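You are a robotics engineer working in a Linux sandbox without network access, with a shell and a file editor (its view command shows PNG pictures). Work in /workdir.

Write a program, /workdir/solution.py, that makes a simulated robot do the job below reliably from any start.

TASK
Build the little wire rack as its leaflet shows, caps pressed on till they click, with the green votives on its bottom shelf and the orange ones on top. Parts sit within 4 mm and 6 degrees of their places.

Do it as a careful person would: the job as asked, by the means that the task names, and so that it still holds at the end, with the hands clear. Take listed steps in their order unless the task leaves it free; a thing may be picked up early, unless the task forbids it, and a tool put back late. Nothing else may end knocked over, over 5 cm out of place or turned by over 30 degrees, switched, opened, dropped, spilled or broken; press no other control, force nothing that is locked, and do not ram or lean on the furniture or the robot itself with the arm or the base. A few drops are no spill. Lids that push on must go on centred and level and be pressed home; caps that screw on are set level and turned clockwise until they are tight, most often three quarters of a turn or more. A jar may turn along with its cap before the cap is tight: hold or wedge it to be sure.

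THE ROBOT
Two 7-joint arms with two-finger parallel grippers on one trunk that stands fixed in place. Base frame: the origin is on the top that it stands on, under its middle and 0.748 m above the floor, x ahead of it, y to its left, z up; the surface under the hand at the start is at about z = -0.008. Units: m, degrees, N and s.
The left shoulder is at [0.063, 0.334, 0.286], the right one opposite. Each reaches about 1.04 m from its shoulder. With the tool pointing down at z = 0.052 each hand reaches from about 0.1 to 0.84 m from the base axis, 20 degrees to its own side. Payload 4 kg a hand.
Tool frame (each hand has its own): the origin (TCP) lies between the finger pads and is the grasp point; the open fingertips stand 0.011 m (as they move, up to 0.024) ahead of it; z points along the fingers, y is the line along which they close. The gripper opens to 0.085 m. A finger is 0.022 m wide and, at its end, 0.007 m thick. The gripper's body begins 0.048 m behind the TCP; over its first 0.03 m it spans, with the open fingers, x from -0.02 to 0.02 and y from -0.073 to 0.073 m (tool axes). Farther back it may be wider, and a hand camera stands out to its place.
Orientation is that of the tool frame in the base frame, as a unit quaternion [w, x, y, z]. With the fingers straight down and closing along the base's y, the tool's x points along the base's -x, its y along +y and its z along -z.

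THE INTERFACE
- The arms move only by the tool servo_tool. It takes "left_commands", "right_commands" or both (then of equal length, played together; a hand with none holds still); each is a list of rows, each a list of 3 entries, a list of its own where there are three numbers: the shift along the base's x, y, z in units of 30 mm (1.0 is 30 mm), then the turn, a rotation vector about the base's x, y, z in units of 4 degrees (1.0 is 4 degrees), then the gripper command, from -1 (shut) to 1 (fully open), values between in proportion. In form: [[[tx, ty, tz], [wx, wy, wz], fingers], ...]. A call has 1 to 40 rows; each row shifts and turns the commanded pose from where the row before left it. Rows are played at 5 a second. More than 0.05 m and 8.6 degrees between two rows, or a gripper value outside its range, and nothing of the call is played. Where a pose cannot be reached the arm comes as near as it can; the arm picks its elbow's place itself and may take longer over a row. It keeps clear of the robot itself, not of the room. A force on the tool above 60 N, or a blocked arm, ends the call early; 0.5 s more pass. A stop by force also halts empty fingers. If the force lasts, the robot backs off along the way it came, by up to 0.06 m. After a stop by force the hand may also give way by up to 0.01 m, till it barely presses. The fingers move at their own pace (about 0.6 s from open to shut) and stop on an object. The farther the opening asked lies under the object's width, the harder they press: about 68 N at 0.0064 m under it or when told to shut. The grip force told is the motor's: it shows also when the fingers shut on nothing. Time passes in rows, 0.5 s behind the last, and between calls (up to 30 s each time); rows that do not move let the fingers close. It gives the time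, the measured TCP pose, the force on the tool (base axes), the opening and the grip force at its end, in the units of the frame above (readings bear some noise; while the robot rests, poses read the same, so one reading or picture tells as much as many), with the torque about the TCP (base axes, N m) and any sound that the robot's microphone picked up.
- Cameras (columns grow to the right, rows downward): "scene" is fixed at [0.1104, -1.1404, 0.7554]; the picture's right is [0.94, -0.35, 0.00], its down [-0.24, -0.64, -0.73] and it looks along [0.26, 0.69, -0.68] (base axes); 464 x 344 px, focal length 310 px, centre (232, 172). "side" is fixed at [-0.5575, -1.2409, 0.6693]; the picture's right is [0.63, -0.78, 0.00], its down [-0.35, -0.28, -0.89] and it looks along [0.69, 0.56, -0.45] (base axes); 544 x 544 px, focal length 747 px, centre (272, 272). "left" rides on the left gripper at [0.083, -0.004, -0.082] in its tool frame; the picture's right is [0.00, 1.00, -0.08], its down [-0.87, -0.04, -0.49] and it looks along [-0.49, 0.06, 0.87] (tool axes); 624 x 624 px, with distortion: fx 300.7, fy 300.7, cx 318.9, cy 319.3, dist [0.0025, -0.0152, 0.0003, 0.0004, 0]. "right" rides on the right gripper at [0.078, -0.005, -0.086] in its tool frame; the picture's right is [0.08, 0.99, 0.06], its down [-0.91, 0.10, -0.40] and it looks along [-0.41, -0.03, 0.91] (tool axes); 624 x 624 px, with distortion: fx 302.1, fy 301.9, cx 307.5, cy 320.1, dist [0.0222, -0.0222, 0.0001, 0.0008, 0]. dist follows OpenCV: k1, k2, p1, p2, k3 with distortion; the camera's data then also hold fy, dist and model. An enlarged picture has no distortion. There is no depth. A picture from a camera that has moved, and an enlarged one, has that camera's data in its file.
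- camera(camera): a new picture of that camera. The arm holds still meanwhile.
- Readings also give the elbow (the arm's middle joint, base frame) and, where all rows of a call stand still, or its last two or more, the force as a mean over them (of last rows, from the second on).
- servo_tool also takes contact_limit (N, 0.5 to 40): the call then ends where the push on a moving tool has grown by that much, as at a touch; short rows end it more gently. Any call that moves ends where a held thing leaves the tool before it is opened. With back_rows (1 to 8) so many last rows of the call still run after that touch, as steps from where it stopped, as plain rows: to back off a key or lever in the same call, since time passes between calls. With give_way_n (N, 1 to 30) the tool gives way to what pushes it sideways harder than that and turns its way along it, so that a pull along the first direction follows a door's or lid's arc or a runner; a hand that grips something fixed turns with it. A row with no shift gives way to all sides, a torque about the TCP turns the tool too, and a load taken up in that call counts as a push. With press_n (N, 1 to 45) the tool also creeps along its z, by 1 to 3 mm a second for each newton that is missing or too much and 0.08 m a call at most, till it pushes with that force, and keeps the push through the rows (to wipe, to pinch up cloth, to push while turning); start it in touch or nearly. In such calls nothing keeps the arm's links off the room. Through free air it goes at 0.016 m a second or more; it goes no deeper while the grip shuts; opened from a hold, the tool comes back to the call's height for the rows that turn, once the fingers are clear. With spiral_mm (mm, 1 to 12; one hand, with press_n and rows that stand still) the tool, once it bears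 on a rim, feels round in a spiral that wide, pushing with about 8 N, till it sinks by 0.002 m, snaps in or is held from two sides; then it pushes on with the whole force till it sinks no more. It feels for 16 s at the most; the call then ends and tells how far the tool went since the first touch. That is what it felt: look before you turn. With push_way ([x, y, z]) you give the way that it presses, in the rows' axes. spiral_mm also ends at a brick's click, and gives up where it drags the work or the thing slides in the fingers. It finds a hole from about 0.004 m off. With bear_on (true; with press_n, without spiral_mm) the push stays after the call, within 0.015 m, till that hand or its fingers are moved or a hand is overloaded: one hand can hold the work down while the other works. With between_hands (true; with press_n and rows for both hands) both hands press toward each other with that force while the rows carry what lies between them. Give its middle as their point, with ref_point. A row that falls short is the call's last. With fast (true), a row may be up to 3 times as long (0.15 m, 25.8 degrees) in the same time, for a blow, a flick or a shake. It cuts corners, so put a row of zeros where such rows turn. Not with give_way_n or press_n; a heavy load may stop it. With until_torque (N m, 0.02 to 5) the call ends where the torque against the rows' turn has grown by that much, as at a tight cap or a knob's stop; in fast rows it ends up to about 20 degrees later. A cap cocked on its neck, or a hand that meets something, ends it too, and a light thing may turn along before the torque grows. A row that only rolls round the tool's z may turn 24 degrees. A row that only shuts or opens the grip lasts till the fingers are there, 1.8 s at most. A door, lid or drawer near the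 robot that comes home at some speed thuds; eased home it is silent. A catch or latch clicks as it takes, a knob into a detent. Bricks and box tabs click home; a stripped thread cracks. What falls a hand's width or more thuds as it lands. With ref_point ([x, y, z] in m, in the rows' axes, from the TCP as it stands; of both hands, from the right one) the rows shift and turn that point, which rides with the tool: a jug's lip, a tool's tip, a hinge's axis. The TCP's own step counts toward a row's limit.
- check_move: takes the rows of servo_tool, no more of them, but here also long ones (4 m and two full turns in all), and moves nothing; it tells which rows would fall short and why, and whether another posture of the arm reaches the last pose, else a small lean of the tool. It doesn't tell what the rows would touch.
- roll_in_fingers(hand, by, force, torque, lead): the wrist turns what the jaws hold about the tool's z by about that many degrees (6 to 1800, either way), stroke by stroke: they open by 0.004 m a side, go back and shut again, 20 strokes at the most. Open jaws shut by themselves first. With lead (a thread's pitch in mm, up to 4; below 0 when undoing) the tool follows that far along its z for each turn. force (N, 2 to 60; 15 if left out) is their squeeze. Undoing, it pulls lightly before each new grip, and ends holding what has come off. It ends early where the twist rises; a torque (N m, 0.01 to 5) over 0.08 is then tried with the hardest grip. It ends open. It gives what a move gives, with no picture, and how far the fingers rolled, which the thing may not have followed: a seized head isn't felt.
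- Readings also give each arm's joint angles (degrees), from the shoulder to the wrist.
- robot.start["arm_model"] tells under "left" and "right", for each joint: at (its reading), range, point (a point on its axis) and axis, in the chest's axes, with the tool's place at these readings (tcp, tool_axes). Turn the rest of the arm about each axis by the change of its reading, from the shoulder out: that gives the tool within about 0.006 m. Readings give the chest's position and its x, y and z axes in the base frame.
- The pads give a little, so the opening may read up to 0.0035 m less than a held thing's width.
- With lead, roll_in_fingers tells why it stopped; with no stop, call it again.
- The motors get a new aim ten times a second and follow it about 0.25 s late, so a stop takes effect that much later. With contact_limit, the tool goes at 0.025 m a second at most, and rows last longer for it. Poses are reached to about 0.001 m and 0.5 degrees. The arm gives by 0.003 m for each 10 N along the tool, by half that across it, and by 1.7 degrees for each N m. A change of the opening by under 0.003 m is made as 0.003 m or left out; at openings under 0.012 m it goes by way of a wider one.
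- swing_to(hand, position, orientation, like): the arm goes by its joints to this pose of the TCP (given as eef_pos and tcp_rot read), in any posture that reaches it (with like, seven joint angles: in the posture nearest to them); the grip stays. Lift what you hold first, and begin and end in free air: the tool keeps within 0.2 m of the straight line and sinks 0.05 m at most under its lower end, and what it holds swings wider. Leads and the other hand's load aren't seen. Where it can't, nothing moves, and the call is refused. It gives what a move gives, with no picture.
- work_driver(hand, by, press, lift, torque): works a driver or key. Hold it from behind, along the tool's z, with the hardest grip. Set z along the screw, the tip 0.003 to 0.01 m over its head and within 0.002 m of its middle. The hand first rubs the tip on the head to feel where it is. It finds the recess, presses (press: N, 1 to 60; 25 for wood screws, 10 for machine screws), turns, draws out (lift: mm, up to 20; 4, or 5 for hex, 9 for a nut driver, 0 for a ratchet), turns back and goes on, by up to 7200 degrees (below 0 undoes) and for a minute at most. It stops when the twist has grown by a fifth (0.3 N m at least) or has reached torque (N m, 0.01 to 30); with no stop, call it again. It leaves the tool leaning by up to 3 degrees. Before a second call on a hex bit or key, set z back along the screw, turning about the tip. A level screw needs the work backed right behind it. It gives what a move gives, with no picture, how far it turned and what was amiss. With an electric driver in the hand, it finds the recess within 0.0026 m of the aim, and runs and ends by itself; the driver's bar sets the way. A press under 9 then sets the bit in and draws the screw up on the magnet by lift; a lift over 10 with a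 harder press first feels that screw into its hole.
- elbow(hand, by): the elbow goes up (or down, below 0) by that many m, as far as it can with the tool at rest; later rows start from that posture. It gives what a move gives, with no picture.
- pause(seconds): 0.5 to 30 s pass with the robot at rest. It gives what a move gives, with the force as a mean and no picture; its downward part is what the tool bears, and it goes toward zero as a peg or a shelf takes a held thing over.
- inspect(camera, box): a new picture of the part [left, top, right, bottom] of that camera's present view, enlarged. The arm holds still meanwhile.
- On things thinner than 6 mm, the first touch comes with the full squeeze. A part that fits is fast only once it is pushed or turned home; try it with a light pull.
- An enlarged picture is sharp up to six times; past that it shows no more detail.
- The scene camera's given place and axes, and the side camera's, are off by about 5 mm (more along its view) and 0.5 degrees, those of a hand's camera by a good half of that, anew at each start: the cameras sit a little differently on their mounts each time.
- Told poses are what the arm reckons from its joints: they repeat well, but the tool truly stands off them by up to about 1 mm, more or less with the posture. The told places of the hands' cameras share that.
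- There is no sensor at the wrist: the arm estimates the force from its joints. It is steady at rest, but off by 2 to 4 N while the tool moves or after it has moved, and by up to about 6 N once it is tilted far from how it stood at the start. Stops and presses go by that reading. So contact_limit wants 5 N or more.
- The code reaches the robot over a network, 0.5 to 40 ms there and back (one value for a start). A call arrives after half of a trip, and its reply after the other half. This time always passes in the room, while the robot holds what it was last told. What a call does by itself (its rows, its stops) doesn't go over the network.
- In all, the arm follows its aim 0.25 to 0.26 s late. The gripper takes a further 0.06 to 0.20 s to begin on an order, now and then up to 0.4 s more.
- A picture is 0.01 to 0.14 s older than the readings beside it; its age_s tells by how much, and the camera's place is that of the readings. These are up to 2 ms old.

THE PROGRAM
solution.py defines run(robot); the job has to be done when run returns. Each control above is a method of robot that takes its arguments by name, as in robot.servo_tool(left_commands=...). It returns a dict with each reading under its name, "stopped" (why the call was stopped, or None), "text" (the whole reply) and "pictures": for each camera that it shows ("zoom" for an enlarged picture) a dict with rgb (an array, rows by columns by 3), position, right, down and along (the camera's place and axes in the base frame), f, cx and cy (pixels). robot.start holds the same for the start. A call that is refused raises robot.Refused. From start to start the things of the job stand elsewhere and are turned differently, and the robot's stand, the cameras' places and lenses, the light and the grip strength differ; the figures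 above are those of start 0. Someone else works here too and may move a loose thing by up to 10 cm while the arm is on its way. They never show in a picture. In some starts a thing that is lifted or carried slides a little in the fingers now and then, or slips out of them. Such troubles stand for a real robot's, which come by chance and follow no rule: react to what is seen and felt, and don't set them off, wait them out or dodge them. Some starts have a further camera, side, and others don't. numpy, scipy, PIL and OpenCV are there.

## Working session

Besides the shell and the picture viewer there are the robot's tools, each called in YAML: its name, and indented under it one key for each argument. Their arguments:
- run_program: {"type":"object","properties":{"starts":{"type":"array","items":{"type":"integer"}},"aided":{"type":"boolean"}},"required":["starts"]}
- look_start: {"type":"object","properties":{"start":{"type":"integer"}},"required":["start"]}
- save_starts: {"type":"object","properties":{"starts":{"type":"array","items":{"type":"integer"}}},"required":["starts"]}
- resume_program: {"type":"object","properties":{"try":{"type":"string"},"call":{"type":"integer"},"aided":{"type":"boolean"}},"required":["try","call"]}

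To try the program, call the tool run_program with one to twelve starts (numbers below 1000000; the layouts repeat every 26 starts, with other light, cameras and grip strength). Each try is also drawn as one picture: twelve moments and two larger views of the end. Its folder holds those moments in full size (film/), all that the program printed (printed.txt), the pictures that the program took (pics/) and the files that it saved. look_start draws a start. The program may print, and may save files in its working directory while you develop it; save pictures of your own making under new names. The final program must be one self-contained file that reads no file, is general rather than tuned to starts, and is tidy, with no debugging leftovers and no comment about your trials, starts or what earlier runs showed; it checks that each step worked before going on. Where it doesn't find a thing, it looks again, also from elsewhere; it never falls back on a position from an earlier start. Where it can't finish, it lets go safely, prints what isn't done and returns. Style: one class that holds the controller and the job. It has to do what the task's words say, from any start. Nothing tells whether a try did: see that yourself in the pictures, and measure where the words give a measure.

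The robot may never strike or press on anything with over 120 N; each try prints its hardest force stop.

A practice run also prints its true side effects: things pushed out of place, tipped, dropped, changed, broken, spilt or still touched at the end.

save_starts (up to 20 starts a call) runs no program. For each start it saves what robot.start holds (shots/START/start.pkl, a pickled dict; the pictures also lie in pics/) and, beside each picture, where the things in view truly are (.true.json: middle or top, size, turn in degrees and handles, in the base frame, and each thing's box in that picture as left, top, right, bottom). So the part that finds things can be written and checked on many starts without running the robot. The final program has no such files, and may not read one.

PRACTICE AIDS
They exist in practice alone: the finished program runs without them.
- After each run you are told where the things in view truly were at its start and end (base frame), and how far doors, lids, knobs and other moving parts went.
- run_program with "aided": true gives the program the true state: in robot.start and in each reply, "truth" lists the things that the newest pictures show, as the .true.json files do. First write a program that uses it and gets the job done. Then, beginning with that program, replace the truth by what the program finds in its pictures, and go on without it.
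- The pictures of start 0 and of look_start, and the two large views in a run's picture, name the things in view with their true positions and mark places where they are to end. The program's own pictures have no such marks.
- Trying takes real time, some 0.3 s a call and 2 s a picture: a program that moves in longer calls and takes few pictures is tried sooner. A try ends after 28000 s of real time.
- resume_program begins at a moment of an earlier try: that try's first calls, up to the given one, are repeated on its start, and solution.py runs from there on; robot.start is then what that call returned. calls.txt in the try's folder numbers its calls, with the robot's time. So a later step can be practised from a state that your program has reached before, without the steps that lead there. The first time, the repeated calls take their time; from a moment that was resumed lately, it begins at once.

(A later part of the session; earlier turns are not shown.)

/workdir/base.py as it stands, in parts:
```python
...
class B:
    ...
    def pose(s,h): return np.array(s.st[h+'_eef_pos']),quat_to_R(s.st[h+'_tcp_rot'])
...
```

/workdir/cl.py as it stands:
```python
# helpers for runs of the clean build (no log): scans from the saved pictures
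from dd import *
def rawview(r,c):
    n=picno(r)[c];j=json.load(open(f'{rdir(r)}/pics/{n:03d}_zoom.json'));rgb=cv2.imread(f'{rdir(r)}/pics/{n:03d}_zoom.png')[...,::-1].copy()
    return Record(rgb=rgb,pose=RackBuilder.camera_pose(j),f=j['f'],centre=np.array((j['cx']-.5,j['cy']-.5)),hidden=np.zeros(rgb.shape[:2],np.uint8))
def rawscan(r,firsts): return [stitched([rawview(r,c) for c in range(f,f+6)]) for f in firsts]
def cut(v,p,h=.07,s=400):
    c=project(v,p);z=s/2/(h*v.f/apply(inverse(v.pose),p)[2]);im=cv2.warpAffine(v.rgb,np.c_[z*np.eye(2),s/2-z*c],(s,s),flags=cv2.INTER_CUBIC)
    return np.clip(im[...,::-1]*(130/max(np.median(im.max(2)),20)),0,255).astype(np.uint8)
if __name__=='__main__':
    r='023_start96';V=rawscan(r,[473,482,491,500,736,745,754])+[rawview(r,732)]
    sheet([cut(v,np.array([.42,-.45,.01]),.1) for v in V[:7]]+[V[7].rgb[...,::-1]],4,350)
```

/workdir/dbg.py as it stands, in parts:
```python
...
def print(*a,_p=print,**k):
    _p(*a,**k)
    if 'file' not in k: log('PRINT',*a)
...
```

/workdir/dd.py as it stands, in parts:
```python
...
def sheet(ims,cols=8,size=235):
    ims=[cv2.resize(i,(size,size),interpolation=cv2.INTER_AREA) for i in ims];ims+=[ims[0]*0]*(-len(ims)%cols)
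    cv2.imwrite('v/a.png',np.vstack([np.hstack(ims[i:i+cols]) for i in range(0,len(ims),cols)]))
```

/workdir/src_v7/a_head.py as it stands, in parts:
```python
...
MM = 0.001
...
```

```bash
cd /workdir && sed -n 700,1090p solution.py
```

```text
    low, high = ((np.clip([spread.min(0), spread.max(0)], area[:2], area[2:]) - area[:2]) / grain).astype(int)
    if min(high - low) < 8 or eye[2] < height:
        return None
    origin = np.append(area[:2] + low * grain, height)
    lens = np.array([[view.f, 0, view.centre[0]], [0, view.f, view.centre[1]], [0, 0, 1]])
    warp = lens @ view.pose[:3, :3].T @ np.c_[grain * X, grain * Y, origin - eye]
    rgb, seen = (cv2.warpPerspective(image, warp, tuple(high - low), flags=cv2.WARP_INVERSE_MAP | way)
                 for image, way in ((view.rgb, cv2.INTER_LINEAR), (1 - view.hidden, cv2.INTER_NEAREST)))
    return np.s_[low[1]:high[1], low[0]:high[0]], rgb, cv2.erode(seen, np.ones((7, 7), np.uint8))


def map_size(area, grain=GRAIN):
    return int((area[3] - area[1]) / grain) + 1, int((area[2] - area[0]) / grain) + 1


def level_edges(views, area, height, slant=1.3):
    """The mean edge field of the views on a level plane: only edges at that height add up."""
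    total, count = np.zeros((*map_size(area), 2), np.float32), np.full(map_size(area), 0.5, np.float32)
    for window, rgb, seen in filter(None, (laid_flat(view, area, height, GRAIN, slant) for view in views)):
        for top in range(0, len(rgb), 256):
            band = np.s_[top:top + 256]
            total[window][band] += edge_field(tone_of(rgb[band]), 0.05) * seen[band, :, None]
        count[window] += seen
    total /= count[..., None]
    return total


def ring_map(field, radii):
    span = int(max(radii) / GRAIN) + 2
    v, u = np.mgrid[-span:span + 1, -span:span + 1]
    band = sum(np.maximum(1 - abs(np.hypot(u, v) - radius / GRAIN), 0) for radius in radii)
    return sum(cv2.filter2D(plane, -1, band * wave(2 * np.arctan2(v, u)) / band.sum())
               for plane, wave in zip(cv2.split(field), (np.cos, np.sin)))


def peaks(score, count, spacing):
    """The pixels of the highest scores, at least the spacing apart."""
    score, found = score.copy(), []
    for _ in range(count):
        _, top, _, spot = cv2.minMaxLoc(score)
        if top > 0.06:
            found.append(np.array(spot, float))
            cv2.circle(score, spot, int(spacing), 0, -1)
    return found


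def shelf_guesses(score, kind):
    """Pixels and headings at which all four corners of a shelf lie on rings."""
    yaws = np.arange(0, 2 * np.pi, 0.4 * DEG)
    corners = np.outer(np.exp(1j * yaws), [complex(*mark.offset[:2]) / GRAIN for mark in kind.marks])
    widened, found = cv2.dilate(score, np.ones((3, 3), np.uint8)), []
    for (u, v), first in itertools.product(peaks(score, 30, 12), (0, 1)):
        spots = u + 1j * v + corners - corners[:, first:first + 1]
        total = np.sqrt(np.maximum(sample(widened, np.dstack([spots.real, spots.imag])), 0)).sum(1)
        middle = spots[total.argmax()].mean()
        found.append((total.max(), np.array([middle.real, middle.imag]), yaws[total.argmax()]))
    return [guess[1:] for guess in sorted(found, key=lambda guess: -guess[0])[:20]]


def rail_guesses(field, count):
    """Pixels and headings of straight bars that stand alone and end after a rail's length."""
    small = cv2.split(cv2.resize(field, None, fx=1 / 3, fy=1 / 3, interpolation=cv2.INTER_AREA))
    v, u = np.mgrid[-36:37, -36:37] * 2.4
    best, heading = np.zeros_like(small[0]), np.zeros_like(small[0])
    for yaw in np.arange(0, np.pi, 2.5 * DEG):
        along, across = abs(u * np.cos(yaw) + v * np.sin(yaw)), abs(v * np.cos(yaw) - u * np.sin(yaw))
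        line = np.clip(2 - across / 2, 0, 1)
        bar, ends, sides = line * (along < 58), line * (abs(along - 75) < 9), (abs(across - 9) < 4) * (along < 58)
        score = cv2.filter2D(-float(np.cos(2 * yaw)) * small[0] - float(np.sin(2 * yaw)) * small[1], -1,
                             bar / bar.sum() - 0.5 * ends / ends.sum() - 0.7 * sides / sides.sum())
        heading[score > best] = yaw
        best = np.maximum(best, score)
    return [(3 * spot + 1, heading[int(spot[1]), int(spot[0])] + turn)
            for spot in peaks(best, count // 2, 7) for turn in (0, np.pi)]


def ring_colour(view, pose, height, radius, side=0):
    """The colour along a level ring on the part: all round, or on its near (1) or far (-1) side."""
    eye = apply(inverse(pose), view.pose[:3, 3]) * side
    angles = np.arctan2(eye[1], eye[0]) + np.linspace(-1, 1, 25) * (0.5 if side else 3)
    ring = apply(pose, [radius * bearing(angle) + height * Z for angle in angles])
    return np.median(sample(view.rgb, project(view, ring)[None])[0], axis=0) + 4.0


def darkness(view, middle, inner, outer):
    """How dark it is on a ring round the middle, against a wider ring (radii in mm)."""
    within, around = (ring_colour(view, frame(middle), 0, radius * MM).sum() for radius in (inner, outer))
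    return 1 - within / around


def looks_black(view, middle):
    return darkness(view, middle, 7.5, 26) > 0.15


def looks_domed(view, pose):
    """Whether a cap's black top shows there, and not its bore."""
    return looks_black(view, apply(pose, 0.02 * Z)) and darkness(view, apply(pose, 0.022 * Z), 2, 7.5) < 0.3


def redness(view, votive, pose):
    """The logarithm of how much redder than green a votive's glass is, taking its wax for white."""
    height, outer, inner = votive.rings
    rim = ring_colour(view, pose, height, (outer + inner) / 2)
    outside = ring_colour(view, pose, 0.7 * height, 0.97 * outer, 1)
    inside = ring_colour(view, pose, 0.9 * height, inner, -1)
    glass = rim * outside * inside / ring_colour(view, pose, 0.8 * height, 0.3 * inner) ** 3
    return np.log(glass[0] / glass[1])


def best_views(views, point):
    showing = [view for view in views if in_sight(view, project(view, [point]), 15)[0]]
    return sorted(showing, key=lambda view: apart(view.pose[:3, 3], point))[:4]


def examine(views, kind, pose):
    """Check a guess in the views that show it best; gives the part, with how well it matches."""
    sightings, turn = [], 2 * DEG * (kind.name == "rail")
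    for mark in kind.waiting:
        showing = best_views(views, apply(pose, mark.offset + mark.shape.at.mean(0)))
        sightings.append([seen for view in showing if (kind.name != "cap" or looks_domed(view, pose))
                          and (seen := sight(view, mark, pose, 10 * MM if turn else 3 * MM, (0, 0, turn)))])
    clear = [seen for group in sightings for seen in group if seen.match > 0.3]
    if turn and clear:
        pose = frame(pose[:3, 3], max(clear, key=lambda seen: seen.match).pose[:3, :3])
    if clear:
        pose = settle(pose, clear, [5 * MM, 5 * MM, 0.5 * MM, 0, 0, 2 * DEG], noise=0.5 * MM)
    fill = [0.15] * (min(len(views), 2) if len(sightings) == 1 else 1)
    matches = [sorted([seen.match * agrees(seen, pose, 3 * MM) for seen in group] + fill)[-len(fill):]
               for group in sightings]
    part = Record(kind=kind, pose=pose, sightings=sightings, match=np.mean(matches))
    if kind.name == "votive":
        part.redness = np.median([redness(view, kind, pose) for view in showing] or 0)
    return part


def middle_of(part):
    return apply(part.pose, part.kind.rings[0] / 2 * Z)


def vacant(part, others):
    return clearance(middle_of(part)[None], blocks_of(*others)) > 4 * MM


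def trace_of(part, views):
    """How well the part's outline shows in other views than those it was found in."""
    mark = Record(shape=part.kind.whole, offset=np.zeros(3))
    sightings = [sight(view, mark, part.pose, 2 * MM) for view in best_views(views, middle_of(part))[:2]]
    return np.mean([seen.match for seen in sightings if seen] or 0)


def beyond(points, point):
    """How far the point lies outside the level outline round the points; below 0 if it is inside."""
    return -cv2.pointPolygonTest(cv2.convexHull(np.float32(points)[:, :2].copy()), point[:2].tolist(), True)


def margin(part):
    return part.match - part.kind.chance


def likeliest(candidates, known):
    """The candidates that lie neither in a known part nor in a better candidate; the best come first."""
    found = []
    for part in sorted(candidates, key=margin, reverse=True):
        if vacant(part, known + found):
            found.append(part)
    return found


def spot(views, kind, area, table, known, tries=30):
    """The parts of a kind that stand in the area, other than the known ones; the best matches come first."""
    height, *radii = kind.rings
    field = level_edges(views, area, table + kind.rests + height)
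    if not radii:
        guesses = rail_guesses(field, tries)
    elif len(kind.marks) > 1:
        guesses = shelf_guesses(ring_map(field, radii), kind)
    else:
        guesses = [(pixel, 0) for pixel in peaks(ring_map(field, radii), tries, radii[0] / GRAIN)]
    checked = []
    for pixel, yaw in guesses:
        pose = upright(np.append(area[:2] + pixel * GRAIN, table + kind.rests), yaw)
        new = not radii or all(apart(pose[:3, 3], part.pose[:3, 3]) > 5 * MM for part in checked)
        if new and vacant(Record(kind=kind, pose=pose), known):
            checked.append(examine(views, kind, pose))
    return likeliest(checked, known)


def holder_of(views, post, scale):
    """The square block that a post stands on, or None."""
    mark, = make_marks(([], oblong(-HOLDER, -HOLDER, HOLDER, HOLDER, 0)), scale)
    tries = [sight(view, mark, upright(post.pose[:3, 3], yaw), 0.036, (0, 0, 2 * DEG))
             for view in best_views(views, post.pose[:3, 3])[:2] for yaw in np.arange(0, 90, 3) * DEG]
    for seen in sorted((seen for seen in tries if seen and seen.match > 0.45), key=lambda seen: -seen.match):
        pose = frame(at_height(seen.eye, seen.point, post.pose[2, 3]), seen.pose[:3, :3])
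        return block(pose, -post.kind.rests, 0, [HOLDER * scale * MM] * 2)
    return None


def tumbled(kind, tilts):
    """Axes for a part in all headings at each of the tilts, close enough that its ends are never far off."""
    for tilt in np.multiply(tilts, DEG):
        count = int(np.sin(tilt) * 2 * np.pi * kind.size / (3 * MM)) + 1
        yield from (rot(yaw * Z) @ rot(tilt * X) for yaw in np.arange(count) * 2 * np.pi / count)


def resting(kind, ground, axes):
    """The pose of a fallen part that lies with its middle over a point of the ground."""
    return frame(ground - axes @ kind.middle * (1, 1, 0) - (kind.sparse.at @ axes[2]).min() * Z, axes)


def guesses_near(view, kind, ground, tilts):
    """The poses of a fallen part on a cell of the ground that look likeliest in one view, each with its match."""
    per_metre = view.f / apply(inverse(view.pose), ground + 0.02 * Z)[2]
    pixel, half = project(view, ground + 0.02 * Z), (CELL + 1.6 * kind.size) * per_metre
    window, found = crop(view, pixel - half, pixel + half, int(min(kind.size / 28, MM) * per_metre + 0.5) or 1), []
    window.field, window.per_metre = cv2.blur(edge_field(window.tone), (3, 3)), per_metre * window.f / view.f
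    for axes in tumbled(kind, tilts):
        pose = resting(kind, ground, axes)
        for match, guess in best_shifts(window, kind.sparse, pose, 0.65 * CELL, 1):
            middle = at_height(view.pose[:3, 3], apply(guess, kind.middle), apply(pose, kind.middle)[2])
            if kind.name != "cap" or looks_black(view, middle):
                found.append((match, frame(middle - axes @ kind.middle, axes)))
    return sorted(found, key=lambda guess: -guess[0])[:16]


def confirm(views, kind, pose, propped):
    """Fit a guess from the first view to all the views, as it lies or propped up on something; gives the part."""
    middle = apply(pose, kind.middle)
    way = views[0].pose[:3, 3] - middle
    rough = [window for view in views if (window := window_on(view, kind.sparse, pose, 0.025, min(kind.size / 28, MM)))]
    pose = max((shifted(pose, way * higher * MM / way[2]) for higher in range(0, 1 + 36 * propped, 2)),
               key=lambda pose: edge_match(kind.sparse, pose, rough))
    slack = np.array([5 * MM, 5 * MM, 5 * MM * propped, 10 * DEG * propped, 10 * DEG * propped, 10 * DEG])
    pivot = inverse(pose) @ frame(apply(pose, kind.middle))
    pose = fit_edges(kind.sparse, pose, rough, slack, (3, 3, 2, 1.2), pivot)
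    fine = [window for view in views if (window := window_on(view, kind.whole, pose, 3 * MM))]
    pose = fit_edges(kind.whole, pose, fine, slack, (2, 1.2), pivot)
    matches = sorted([edge_match(kind.whole, pose, [window]) for window in fine] + [0.15])
    possible = (apply(pose, kind.middle)[2] > middle[2] - 2 * MM
                and (kind.name != "cap" or all(looks_black(view, apply(pose, kind.middle)) for view in views[:2])))
    return Record(kind=kind, pose=pose, match=np.mean(matches[-2:]) * possible - 0.04 * propped)


def seek(views, kind, area, height, tilts):
    """Fallen parts of a kind in the area, on ground of that height and at about one of these tilts."""
    if "post" in kind.name:
        guesses = [ends for view in views for ends in post_guesses(view, kind, area, height + 0.015)]
        return list(paired_posts(guesses, kind, height))
    cells = []
    for x, y in itertools.product(np.arange(*area[::2], CELL), np.arange(*area[1::2], CELL)):
        ground = np.array([x + CELL / 2, y + CELL / 2, height])
        for view in best_views(views, ground)[:1]:
            if guesses := guesses_near(view, kind, ground, tilts):
                cells.append((view, guesses))
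    return [confirm([view] + without(best_views(views, apply(pose, kind.middle)), view)[:2], kind, pose, propped)
            for view, guesses in sorted(cells, key=lambda cell: -cell[1][0][0])[:20]
            for match, pose in guesses if match > 0.75 * guesses[0][0] for propped in (False, True)]


def saturated(contrast, floor):
    return contrast ** 2 / (contrast ** 2 + floor ** 2)


def post_signs(tone, seen):
    """What tells a post that lies along the rows of a map: steps and dark lines across it, and streaks along it."""
    band = cv2.blur(tone, (1, 9))
    steps = saturated(cv2.morphologyEx(band, cv2.MORPH_GRADIENT, np.ones((1, 3))), 0.07)
    lines = cv2.dilate(saturated(cv2.morphologyEx(band, cv2.MORPH_BLACKHAT, np.ones((1, 5))), 0.05), np.ones((1, 3)))
    streaks = cv2.blur(saturated(cv2.Sobel(cv2.blur(tone, (11, 1)), -1, 0, 1), 0.4), (1, 15))
    return cv2.merge([sign * seen for sign in (steps, lines, streaks)])


def post_pattern(length, half):
    """The weights of these signs along a post of that length (mm) whose tip is half pixels from its middle."""
    z = (ALONG / half + 1) * length / 2
    to_end, to_groove = (abs(z[:, None] - marks).min(1) for marks in ((0, length - PIN, length), grooves(length)))
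    on = (z > 0) & (z < length)
    ends, lines, smooth, past, on = (part / part.sum() for part in (
        to_end < 1, to_groove < 0.9, on & (to_end > 2.5) & (to_groove > 2.5), ~on & (to_end < 12), on))
    return np.c_[0.25 * ends - 0.5 * smooth, 0.3 * lines, 0.35 * on - 0.15 * past].ravel()


def post_guesses(view, kind, area, height):
    """Lying posts as one view shows them on a level plane: sightings of the heel and the tip of each."""
    if not (flat := laid_flat(view, area, height, slant=0.85)):
        return []
    (rows, columns), rgb, seen = flat
    tone, size, guesses = np.log(rgb.mean(2, np.float32) + 16), int(np.hypot(*seen.shape)) + 80, []
    halves = np.outer((1, -1), np.arange(0.82, 1.15, 0.02)).ravel() * kind.size / GRAIN
    patterns = np.float32([post_pattern(kind.length, half) for half in halves])
    for degrees in range(0, 180, 2):
        warp = cv2.getRotationMatrix2D((0, 0), degrees, 1)
        warp[:, 2] = (size - warp[:, :2] @ seen.shape[::-1]) / 2
        signs = post_signs(*(cv2.warpAffine(image, warp, (size, size)) for image in (tone, seen)))
        rough = cv2.blur(cv2.transform(signs, np.array([(-1.0, 2.0, 1.0)])), (int(kind.length), 1))
        v, u = 2 * np.array(np.divmod(np.argsort(rough[::2, ::2], axis=None)[-1500:], (size + 1) // 2))
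        u, v = np.r_[u, u + 1], np.r_[v, v]
        scores = sample(signs, np.c_[u, v][:, None] + np.outer(ALONG, (1, 0))).reshape(len(v), -1) @ patterns.T
        _, match, _, (pattern, best) = cv2.minMaxLoc(scores)
        ends = (u[best], v[best]) + np.outer((-1, 1), (halves[pattern], 0))
        ends = area[:2] + ((ends - warp[:, 2]) @ warp[:, :2] + (columns.start, rows.start)) * GRAIN
        guesses.append([Record(point=np.append(end, height), eye=view.pose[:3, 3], match=match) for end in ends])
    return [ends for ends in sorted(guesses, key=lambda ends: -ends[0].match)[:20] if ends[0].match > 0.35]


def paired_posts(guesses, kind, ground):
    """The lying posts on which guesses from several views agree. What these show is a post's upper side."""
    pairs = []
    for a, b in itertools.combinations(guesses, 2):
        ends, gaps = zip(*map(meeting, a, b))
        misfit = max(*gaps, abs(np.linalg.norm(ends[1] - ends[0]) - 2 * kind.size))
        if apart(a[0].eye, b[0].eye) > 0.08 and misfit < 4 * MM:
            pairs.append(((a[0].match + b[0].match) / 2, np.array(ends)))
    for match, ends in pairs:
        alike = [other for score, other in pairs if score > 0.8 * match and apart(other, ends).max() < 7 * MM]
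        heel, tip = np.mean(alike, axis=0)
        middle, way, radius = (heel + tip) / 2 - 5 * MM * Z, tip - heel, kind.rings[1]
        if middle[2] < ground + radius + 3.5 * MM:
            middle[2], way[2] = ground + radius, 0
        axes = unit([np.cross(Z, way), np.cross(way, np.cross(Z, way)), way]).T
        yield Record(kind=kind, pose=frame(middle - axes @ kind.middle, axes), match=match)


def gauge(views, area, table):
    """The kit's scale and the table's height, from collars that show in more than one view."""
    shelf = make_kit(1.0)["shelf"]
    collar, sightings, height = Record(shape=shelf.marks[0].shape, offset=np.zeros(3)), [], table + COLLAR * MM
    for view in views:
        around = view.pose[[0, 1, 0, 1], 3] + (-0.4, -0.4, 0.4, 0.4)
        for pixel in peaks(ring_map(level_edges([view], around, height), (10 * MM, 5.45 * MM)), 6, 12):
            seen = sight(view, collar, frame(np.append(around[:2] + pixel * GRAIN, height)), 2 * MM)
            seen = seen and sight(view, collar, seen.pose, MM)
            if seen and seen.match > 0.5:
                sightings.append(seen)
    votes = []
    for a, b in itertools.combinations(sightings, 2):
        base, gap = b.eye - a.eye, (a.point - a.eye) - (b.point - b.eye)
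        if np.linalg.norm(base) > 0.08:
            scale = base @ gap / (gap @ gap)
            if abs(scale - 1) < 0.2 and np.linalg.norm(base - scale * gap) < 4 * MM:
                votes.append((scale, a.eye[2] + scale * (a.point[2] - a.eye[2] - COLLAR * MM)))
    return np.median(votes, axis=0) if len(votes) >= 3 else None


def regauge(shelves):
    """The factor by which the scale is off, and the table's height, from the corners of whole shelves."""
    factors, heights = [], []
    for shelf in shelves:
        corners = []
        for mark, group in zip(shelf.kind.marks, shelf.sightings):
            group = [seen for seen in group if seen.match > 0.4 and agrees(seen, shelf.pose, 4 * MM)]
            if len(group) > 1:
                pose = settle(shelf.pose, group, [5 * MM] * 3 + [0] * 3, noise=0.3 * MM)
                corners.append((apply(pose, mark.offset), mark.offset))
                heights.append(pose[2, 3])
        factors += [apart(a, b) / apart(p, q) for (a, p), (b, q) in itertools.combinations(corners, 2)
                    if apart(p, q) > 0.15]
    return (np.median(factors), np.median(heights)) if factors else None


def seen_from(plane, view):
    return amended(view, pose=inverse(plane) @ view.pose)


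def printed_points(views, area):
    """Points of print that two views share, on boards that lean back from the robot."""
    plane, extent = frame(0.6 * X, rot(-90 * DEG * Z) @ LEANING), np.array([-area[3], -0.15, -area[1], 0.4])
    sift, shots, points = cv2.SIFT_create(1200, contrastThreshold=0.015), [], [np.zeros((0, 3))]
    for view in views:
        if view.pose[0, 3] > 0.4 and (flat := laid_flat(seen_from(plane, view), extent, 0, 1.5 * MM, 3)):
            keys, codes = sift.detectAndCompute(*flat[1:])
            if len(keys) > 10:
                spots = extent[:2] + (cv2.KeyPoint_convert(keys) + (flat[0][1].start, flat[0][0].start)) * 1.5 * MM
                eye = view.pose[:3, 3]
                shots.append((eye, unit(apply(plane, np.c_[spots, 0 * spots[:, 0]]) - eye), codes))
    for (a, rays_a, codes_a), (b, rays_b, codes_b) in itertools.combinations(shots, 2):
        for best, second in cv2.BFMatcher().knnMatch(codes_a, codes_b, 2):
            if best.distance < 0.8 * second.distance:
                rays = np.c_[rays_a[best.queryIdx], -rays_b[best.trainIdx]]
                lengths = np.linalg.lstsq(rays, b - a, rcond=None)[0]
                if np.linalg.norm(rays @ lengths - (b - a)) < 3 * MM:
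                    points.append(a + lengths[0] * rays[:, 0])
    return np.vstack(points)


def leaflets(views, area, table):
    """The room that the leaflets take: slabs through planes full of print, as wide as their side edges show."""
    points, found = printed_points(views, area) - table * Z, []
    points = points[(points[:, 2] > 0.01) & (points[:, 2] < 0.3)]
    while len(points) > 25:
        planes = []
```

```bash
cd /workdir && cat > cs.py <<'E'
# compact call list: cs.py RUN from to
import sys,glob,itertools
L=[l.split() for l in open(glob.glob(f'runs/{sys.argv[1]}*')[0]+'/calls.txt')][int(sys.argv[2])-1:int(sys.argv[3])]
print(' '.join(f'{g[0][0]}@{float(g[0][1]):.0f}:{k[:2]}'+(f'x{len(g)}' if len(g)>1 else '') for k,g in ((k,list(g)) for k,g in itertools.groupby(L,key=lambda l:l[3]))))
E
python cs.py 036_start126 190 330; echo; python cs.py 036_start134 670 800; echo; python cs.py 036_start129 240 620; cat dd.py | head -30; grep -n "def picno" -A8 *.py | grep -v "^solution\|^final" | head -20; grep -n "def sheet" -A5 *.py | head
```

```text
190@204:sex5 195@214:in 196@215:se 197@217:swx2 199@221:se 200@221:in 201@222:sex5 206@232:sw 207@234:se 208@234:inx2 210@235:sex6 216@247:in 217@248:se 218@250:sw 219@252:se 220@252:inx4 224@253:se 225@256:sw 226@258:se 227@258:in 228@259:sex5 233@270:sw 234@271:se 235@271:in 236@273:sex6 242@283:in 243@285:se 244@288:sw 245@290:se 246@290:in 247@291:sex5 252@301:sw 253@303:se 254@303:in 255@305:sex6 261@315:in 262@316:se 263@318:sw 264@319:se 265@320:inx4 269@321:se 270@324:swx2 272@328:se 273@328:inx4 277@330:se 278@333:sw 279@335:se 280@335:inx4 284@337:sex5 289@348:swx2 291@353:se 292@353:inx3 295@355:sex16 311@384:sw 312@385:se 313@385:inx3 316@387:sex14 330@410:sw

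670@912:sw 671@914:se 672@914:inx6 678@915:se 679@917:sw 680@919:se 681@919:inx6 687@920:se 688@922:sw 689@924:se 690@924:inx6 696@928:se 697@931:sw 698@932:se 699@932:inx6 705@933:se 706@936:sw 707@937:se 708@937:inx6 714@938:se 715@942:sw 716@943:se 717@943:inx6 723@944:se 724@946:sw 725@947:se 726@948:inx6 732@948:se 733@950:sw 734@952:se 735@952:inx6 741@952:se 742@954:sw 743@956:se 744@956:inx6 750@957:se 751@958:sw 752@960:se 753@960:inx6 759@961:se 760@962:sw 761@964:se 762@964:inx6 768@965:se 769@968:swx2 771@972:sex2 773@975:sw 774@976:se 775@976:inx6 781@977:se 782@979:sw 783@980:se 784@980:inx6 790@981:se 791@983:sw 792@984:se 793@984:inx6 799@986:se 800@987:sw

240@267:inx2 242@268:se 243@270:sw 244@271:se 245@271:inx6 251@272:se 252@274:sw 253@275:se 254@275:inx6 260@276:se 261@279:swx2 263@282:se 264@282:inx4 268@284:se 269@287:sw 270@290:se 271@290:in 272@291:sex5 277@302:sw 278@304:se 279@304:in 280@306:sex6 286@315:in 287@317:se 288@319:sw 289@322:se 290@322:in 291@323:sex5 296@334:sw 297@335:se 298@335:in 299@337:sex6 305@347:in 306@348:se 307@351:sw 308@352:se 309@352:inx4 313@353:se 314@356:swx2 316@360:se 317@360:inx4 321@361:se 322@369:sw 323@372:se 324@372:inx6 330@374:sex5 335@384:swx2 337@388:se 338@388:inx4 342@390:sex15 357@429:sw 358@429:sex4 362@440:sw 363@441:se 364@441:inx6 370@442:se 371@444:sw 372@445:se 373@445:inx6 379@446:se 380@449:sw 381@451:se 382@451:inx6 388@452:se 389@455:sw 390@456:se 391@456:inx6 397@459:se 398@461:sw 399@462:se 400@462:inx6 406@463:se 407@466:sw 408@468:se 409@468:inx6 415@468:se 416@472:sw 417@473:se 418@473:inx6 424@474:se 425@477:sw 426@479:se 427@479:inx6 433@480:se 434@482:sw 435@483:se 436@483:inx6 442@484:se 443@486:sw 444@487:se 445@487:inx6 451@488:se 452@490:sw 453@491:se 454@491:inx6 460@492:se 461@494:sw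 462@495:se 463@495:inx6 469@496:se 470@499:swx2 472@503:sex2 474@506:sw 475@507:se 476@507:inx6 482@508:se 483@510:sw 484@511:se 485@511:inx6 491@512:se 492@514:sw 493@515:se 494@515:inx6 500@516:se 501@518:sw 502@519:se 503@519:inx6 509@524:se 510@526:swx2 512@530:sex2 514@533:swx2 516@538:se 517@538:inx6 523@538:se 524@541:sw 525@542:se 526@542:inx6 532@543:se 533@545:sw 534@546:se 535@546:inx6 541@547:se 542@550:sw 543@551:se 544@551:inx6 550@555:se 551@558:sw 552@559:se 553@559:inx4 557@561:se 558@568:sw 559@569:se 560@569:inx4 564@570:se 565@577:sw 566@578:se 567@578:inx6 573@579:se 574@582:sw 575@583:se 576@583:inx6 582@584:se 583@586:sw 584@587:se 585@587:inx6 591@588:se 592@590:sw 593@591:se 594@591:inx6 600@593:se 601@595:sw 602@596:se 603@596:inx6 609@597:se 610@600:sw 611@601:se 612@601:inx6 618@602:se 619@605:sw 620@606:se
from rp import *
DS=[1,3,4,6,8,10,13,16,18,20,22,24]
def scans(r,lo,hi):
    S=state(r);C=[c for c in picno(r) if lo<c<=hi];groups=[]
    for c in C:
        if groups and groups[-1][-1]==c-1: groups[-1].append(c)
        else: groups.append([c])
    L={int(l.split('|')[0]):l for l in open(rdir(r)+'/log.txt') if re.match(r'\d+\|\d+     s',l)};V=[]
    for g in groups:
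        if len(g)<6: continue
        l=L[g[0]-1];h=S.hands[l.split()[2]=='l'];w=float(re.search(r' w ([\d.]+) ',l)[1])*MM
        V.append(stitched([pview(r,c,h,w) for c in g[-6:]]))
    return V
def dropset(n,old=True):
    r=f'019_start{n}';T=open(rdir(r)+'/log.txt').read();a,b=(int(re.search(f'PICS{i} (\\d+)',T)[1]) for i in (0,1))
    return state(r),old and scans(r,0,a)[:12],scans(r,b,9999),pickle.load(open(rdir(r)+'/truth.pkl','rb'))
def mosaic(V,area,z,grain=.001):
    im=np.zeros((*map_size(area,grain),3),np.uint8);best=np.full(im.shape[:2],9.);v_,u_=np.indices(best.shape)
    for v in V:
        if f:=laid_flat(v,area,z,grain):
            w,rgb,seen=f;d=np.hypot(area[0]+u_[w]*grain-v.pose[0,3],area[1]+v_[w]*grain-v.pose[1,3])+9*(seen==0);m=d<best[w];im[w][m]=rgb[m];best[w][m]=d[m]
    return np.clip(im[...,::-1]*(130/np.median(im.max(2))),0,255).astype(np.uint8)
if __name__=='__main__':
    ims=[]
    for n in DS:
        S,_,V,T=dropset(n,0);c=S.rack.pose[:3,3];ims.append(mosaic(V,np.array([.1,c[1]-.36,.66,c[1]+.44]),S.table+.012,.0008))
    print([t for t in T if 'post' in t['name']][2])
    for k in (0,1): cv2.imwrite(f'v/d{k}.png',np.vstack([np.hstack([cv2.resize(i,(620,886),interpolation=cv2.INTER_AREA) for i in ims[6*k+j:6*k+j+3]]) for j in (0,3)]))

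def show(p,V,i=0,text=''):
rp.py:10:def picno(r):
rp.py-11-    C=[int(l.split()[0]) for l in open(rdir(r)+'/calls.txt') if 'inspect' in l]
rp.py-12-    return dict(zip(C,sorted(int(os.path.basename(f).split('_')[0]) for f in glob.glob(rdir(r)+'/pics/*_zoom.png'))))
rp.py-13-def pview(r,n,hand,width):
rp.py-14-    n=picno(r)[n]
rp.py-15-    j=json.load(open(f'{rdir(r)}/pics/{n:03d}_zoom.json'));rgb=cv2.imread(f'{rdir(r)}/pics/{n:03d}_zoom.png')[...,::-1].copy()
rp.py-16-    hand.tool=RackBuilder.camera_pose(j)@inverse(hand.told_mount);hand.width=width
rp.py-17-    return make_view(hand,rgb,j['f'],(j['cx']-.5,j['cy']-.5))
rp.py-18-def feels(r):
dd.py:35:def sheet(ims,cols=8,size=235):
dd.py-36-    ims=[cv2.resize(i,(size,size),interpolation=cv2.INTER_AREA) for i in ims];ims+=[ims[0]*0]*(-len(ims)%cols)
dd.py-37-    cv2.imwrite('v/a.png',np.vstack([np.hstack(ims[i:i+cols]) for i in range(0,len(ims),cols)]))
```

```bash
cd /workdir && cat > pv.py <<'E'
# pv.py RUN size cols calls...
from cl import *
r=sys.argv[1];size,cols=int(sys.argv[2]),int(sys.argv[3]);ims=[]
for c in map(int,sys.argv[4:]):
    v=rawview(r,c);im=v.rgb[...,::-1].astype(np.float32);im=np.clip(im*(120/max(np.median(im.max(2)),30)),0,255).astype(np.uint8).copy()
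    cv2.putText(im,str(c),(5,35),0,1.2,(0,255,255),2);ims.append(im);print(c,(v.pose[:3,3]/MM).round(1),v.pose[:3,2].round(2),int(v.f))
sheet(ims,cols,size)
E
python cs.py 036_start126 326 360; python pv.py 036_start126 390 4 280 281 282 283 292 293 294 313 314 315 332 333 334 335; python cs.py 036_start134 590 672
```

```text
326@404:sex4 330@410:sw 331@411:se 332@411:inx3 335@413:sex15 350@441:sw 351@442:se 352@442:inx4 356@443:se 357@446:sw 358@447:se 359@447:inx2
280 [  63.4 -699.9  157.1] [-0.33  0.16 -0.93] 1652
281 [  63.4 -699.9  157.2] [-0.33  0.16 -0.93] 1642
282 [  63.4 -699.9  157.2] [-0.33  0.16 -0.93] 1652
283 [  63.4 -699.9  157.2] [-0.33  0.16 -0.93] 1645
292 [ 295.4 -147.8  307.4] [ 0.3  -0.22 -0.93] 855
293 [ 295.4 -147.8  307.4] [ 0.3  -0.22 -0.93] 1314
294 [ 295.4 -147.8  307.4] [ 0.3  -0.22 -0.93] 1651
313 [ 295.9 -147.8  307.3] [ 0.3  -0.23 -0.93] 855
314 [ 295.9 -147.8  307.3] [ 0.3  -0.23 -0.93] 1314
315 [ 295.9 -147.8  307.3] [ 0.3  -0.23 -0.93] 1649
332 [ 272.3 -144.1  300.3] [ 0.38 -0.25 -0.89] 876
333 [ 272.4 -144.1  300.3] [ 0.38 -0.25 -0.89] 1334
334 [ 272.4 -144.   300.3] [ 0.38 -0.25 -0.89] 1649
590@779:sex4 594@788:sw 595@789:se 596@789:inx4 600@791:se 601@794:sw 602@795:se 603@795:in 604@796:se 605@800:sw 606@802:se 607@802:in 608@804:sex5 613@815:sw 614@816:se 615@816:in 616@818:sex9 625@844:sw 626@846:se 627@846:in 628@847:se 629@850:sw 630@851:se 631@851:in 632@852:se 633@856:sw 634@858:se 635@858:in 636@860:sex5 641@873:sw 642@874:se 643@874:in 644@876:sex9 653@901:sw 654@902:se 655@902:in 656@903:se 657@904:sw 658@905:se 659@905:in 660@906:se 661@908:sw 662@909:se 663@909:inx6 669@910:se 670@912:sw 671@914:se 672@914:inTraceback (most recent call last):
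  File "/workdir/pv.py", line 5, in <module>
    v=rawview(r,c);im=v.rgb[...,::-1].astype(np.float32);im=np.clip(im*(120/max(np.median(im.max(2)),30)),0,255).astype(np.uint8).copy()
  File "/workdir/cl.py", line 4, in rawview
    n=picno(r)[c];j=json.load(open(f'{rdir(r)}/pics/{n:03d}_zoom.json'));rgb=cv2.imread(f'{rdir(r)}/pics/{n:03d}_zoom.png')[...,::-1].copy()
      ~~~~~~~~^^^
KeyError: 335
```

View /workdir/v/a.png

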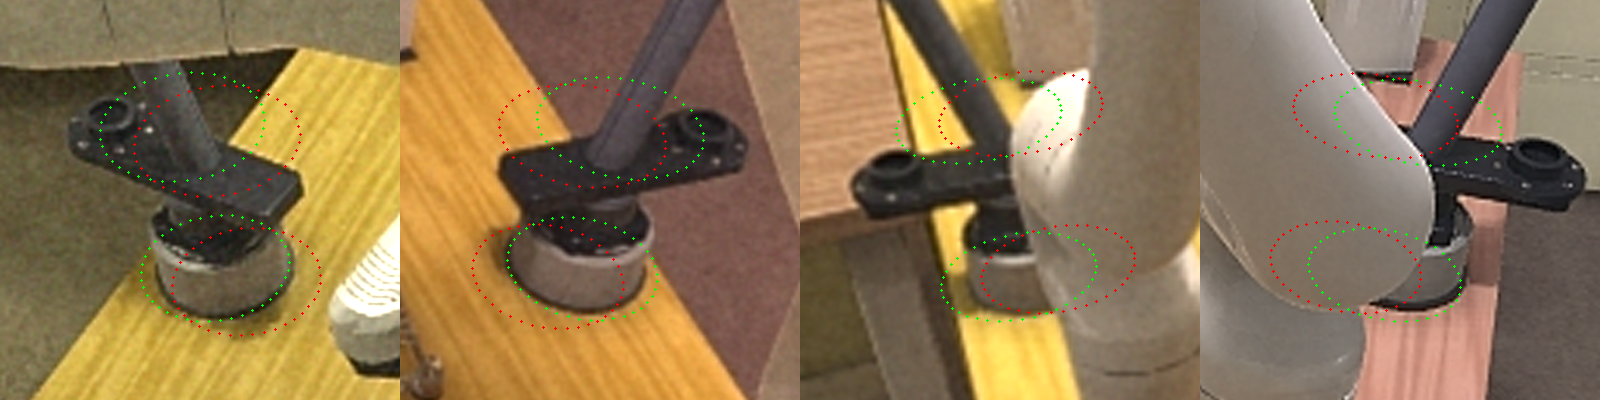

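```bash
cd /workdir && python pv.py 036_start126 390 4 280 281 282 283 292 293 294 315 332 333 334 352 353 354 355 359 >/dev/null
```

```text
(no output)
```

View /workdir/v/a.png

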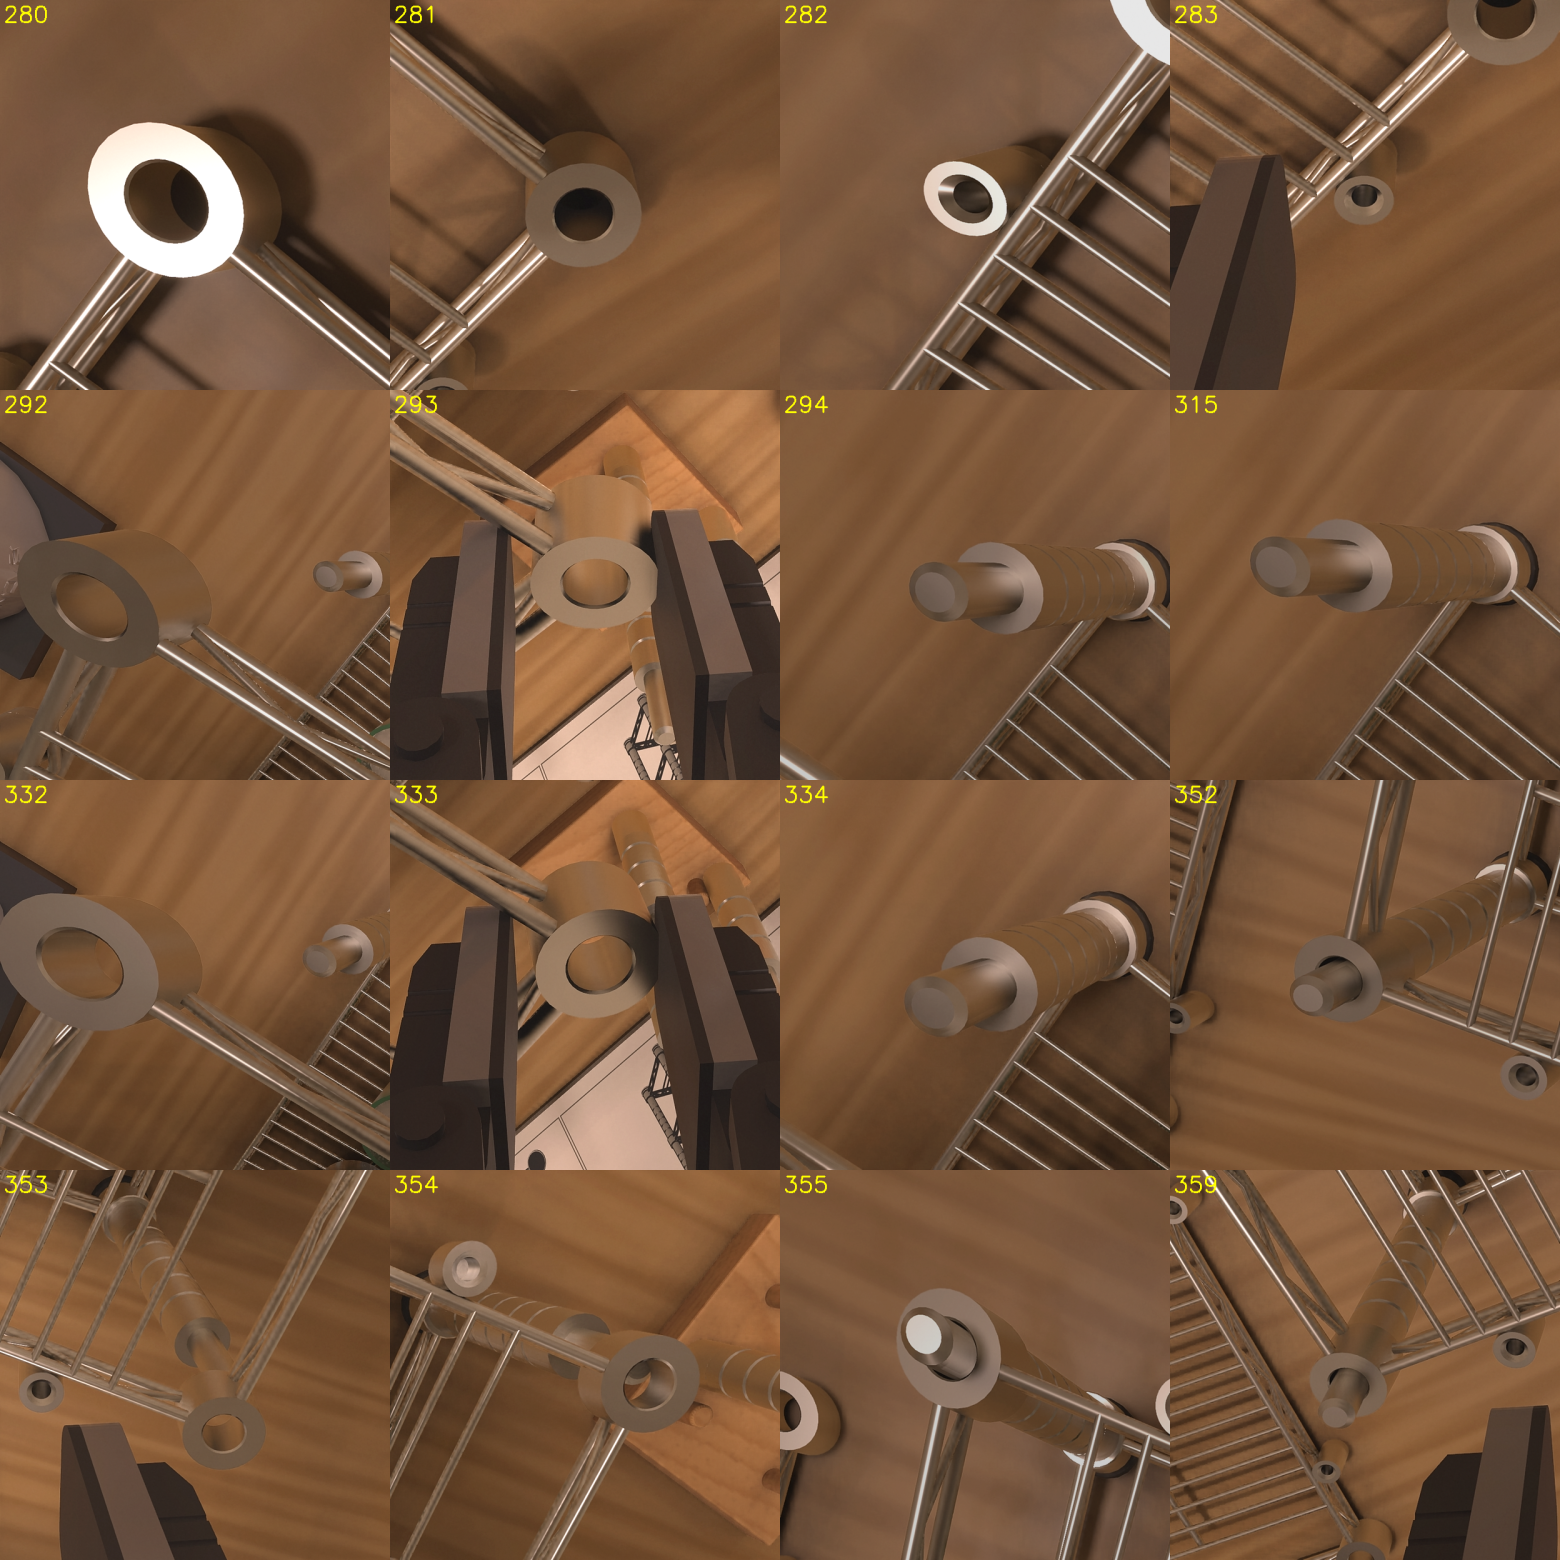

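```bash
cd /workdir && python pv.py 036_start134 520 3 627 631 643 655 659 596; python - <<'E'
import json,glob
f=sorted(glob.glob('/workdir/shots/0/pics/*scene*.true.json'))[0];print(open(f).read()[:600])
E
```

```text
627 [ 438.3 -429.3  456. ] [-0.46  0.16 -0.88] 1035
631 [ 484.3 -717.8  270.7] [-0.48 -0.01 -0.88] 750
643 [ 271.6 -484.   380. ] [-0.02  0.48 -0.88] 1890
655 [ 315.8 -423.3  455.8] [-0.45  0.16 -0.88] 1034
659 [ 316.1 -423.5  456.7] [-0.45  0.17 -0.88] 1034
596 [ 378.  -426.9  435.4] [-0.45  0.16 -0.88] 1866
{"time_s": 0.0, "things": [{"name": "footed wire shelf", "centre": [0.325, -0.4, 0.01], "size": [0.238, 0.138, 0.036], "yaw": -85.0, "tilt": 0, "foot_top_z": [-0.008, 0.028], "box": [186, 149, 248, 209]}, {"name": "long post", "centre": [0.447, -0.518, 0.069], "size": [0.016, 0.016, 0.124], "yaw": 174.0, "tilt": 0, "foot_top_z": [0.007, 0.131], "box": [260, 162, 267, 193]}, {"name": "long post", "centre": [0.493, -0.422, 0.069], "size": [0.016, 0.016, 0.124], "yaw": -81.0, "tilt": 0, "foot_top_z": [0.007, 0.131], "box": [261, 141, 267, 170]}, {"name": "long post", "centre": [0.454, -0.39, 0.06
```

View /workdir/v/a.png

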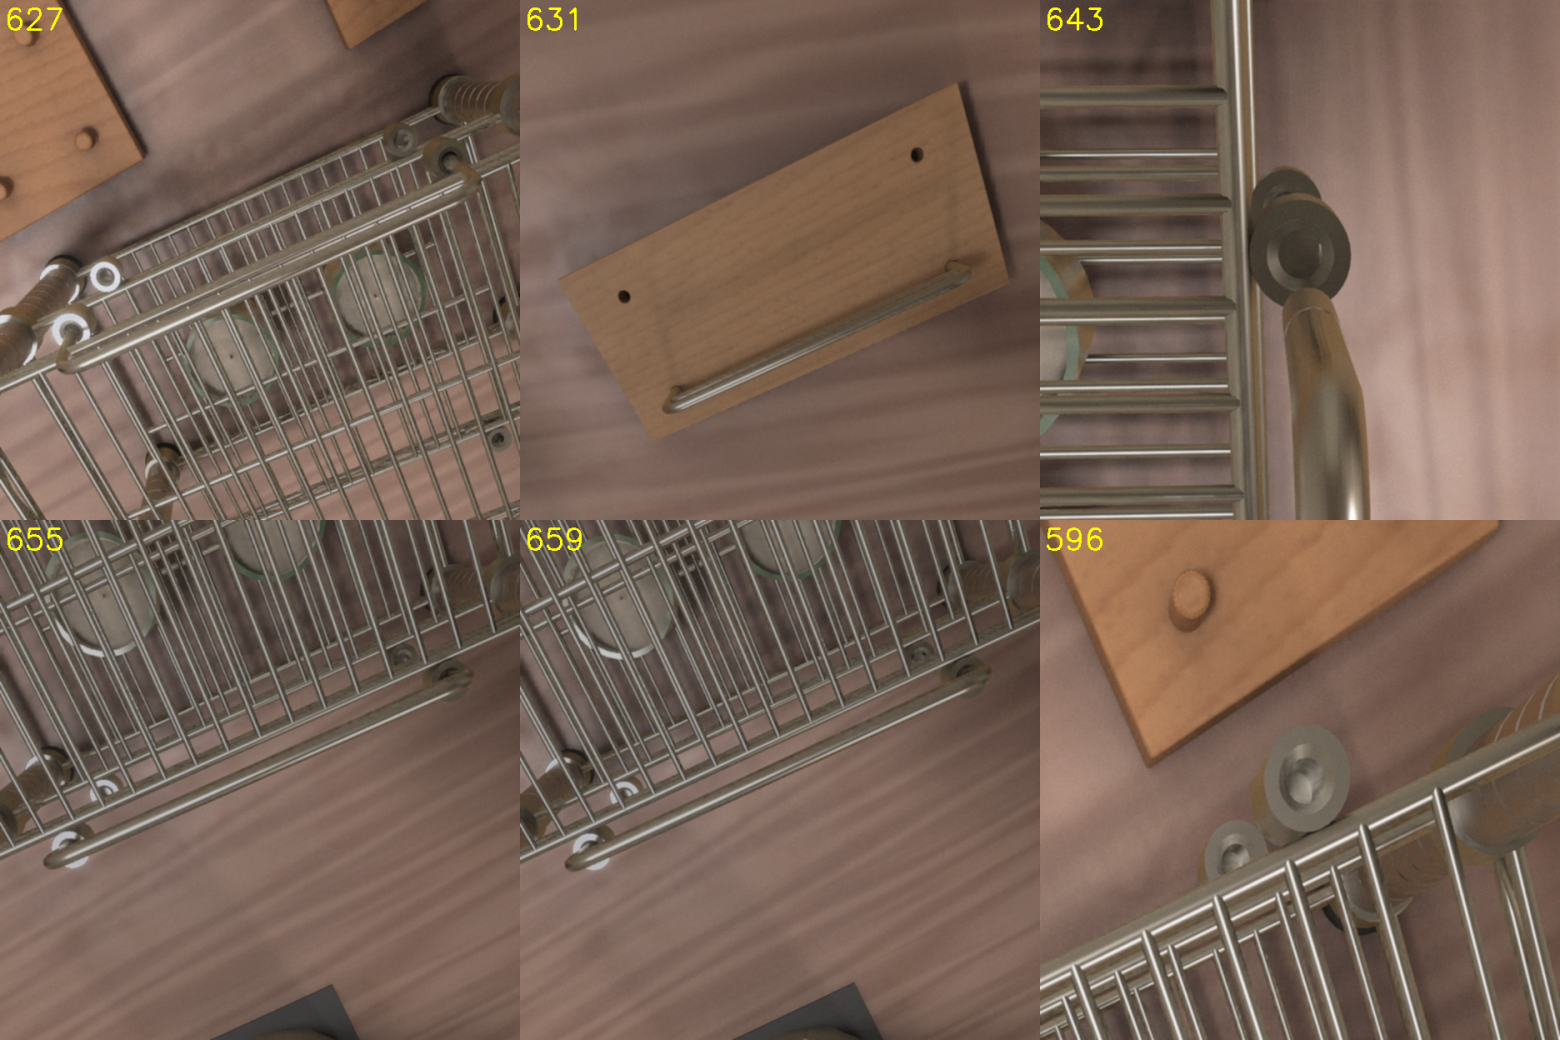

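save_starts:
  starts: [126,129,134]

```text
shots/126: start.pkl, pics/000_scene.true.json, pics/000_right.true.json, pics/000_left.true.json, pics/000_side.true.json
shots/129: start.pkl, pics/000_scene.true.json, pics/000_right.true.json, pics/000_left.true.json, pics/000_side.true.json
shots/134: start.pkl, pics/000_scene.true.json, pics/000_right.true.json, pics/000_left.true.json, pics/000_side.true.json
```

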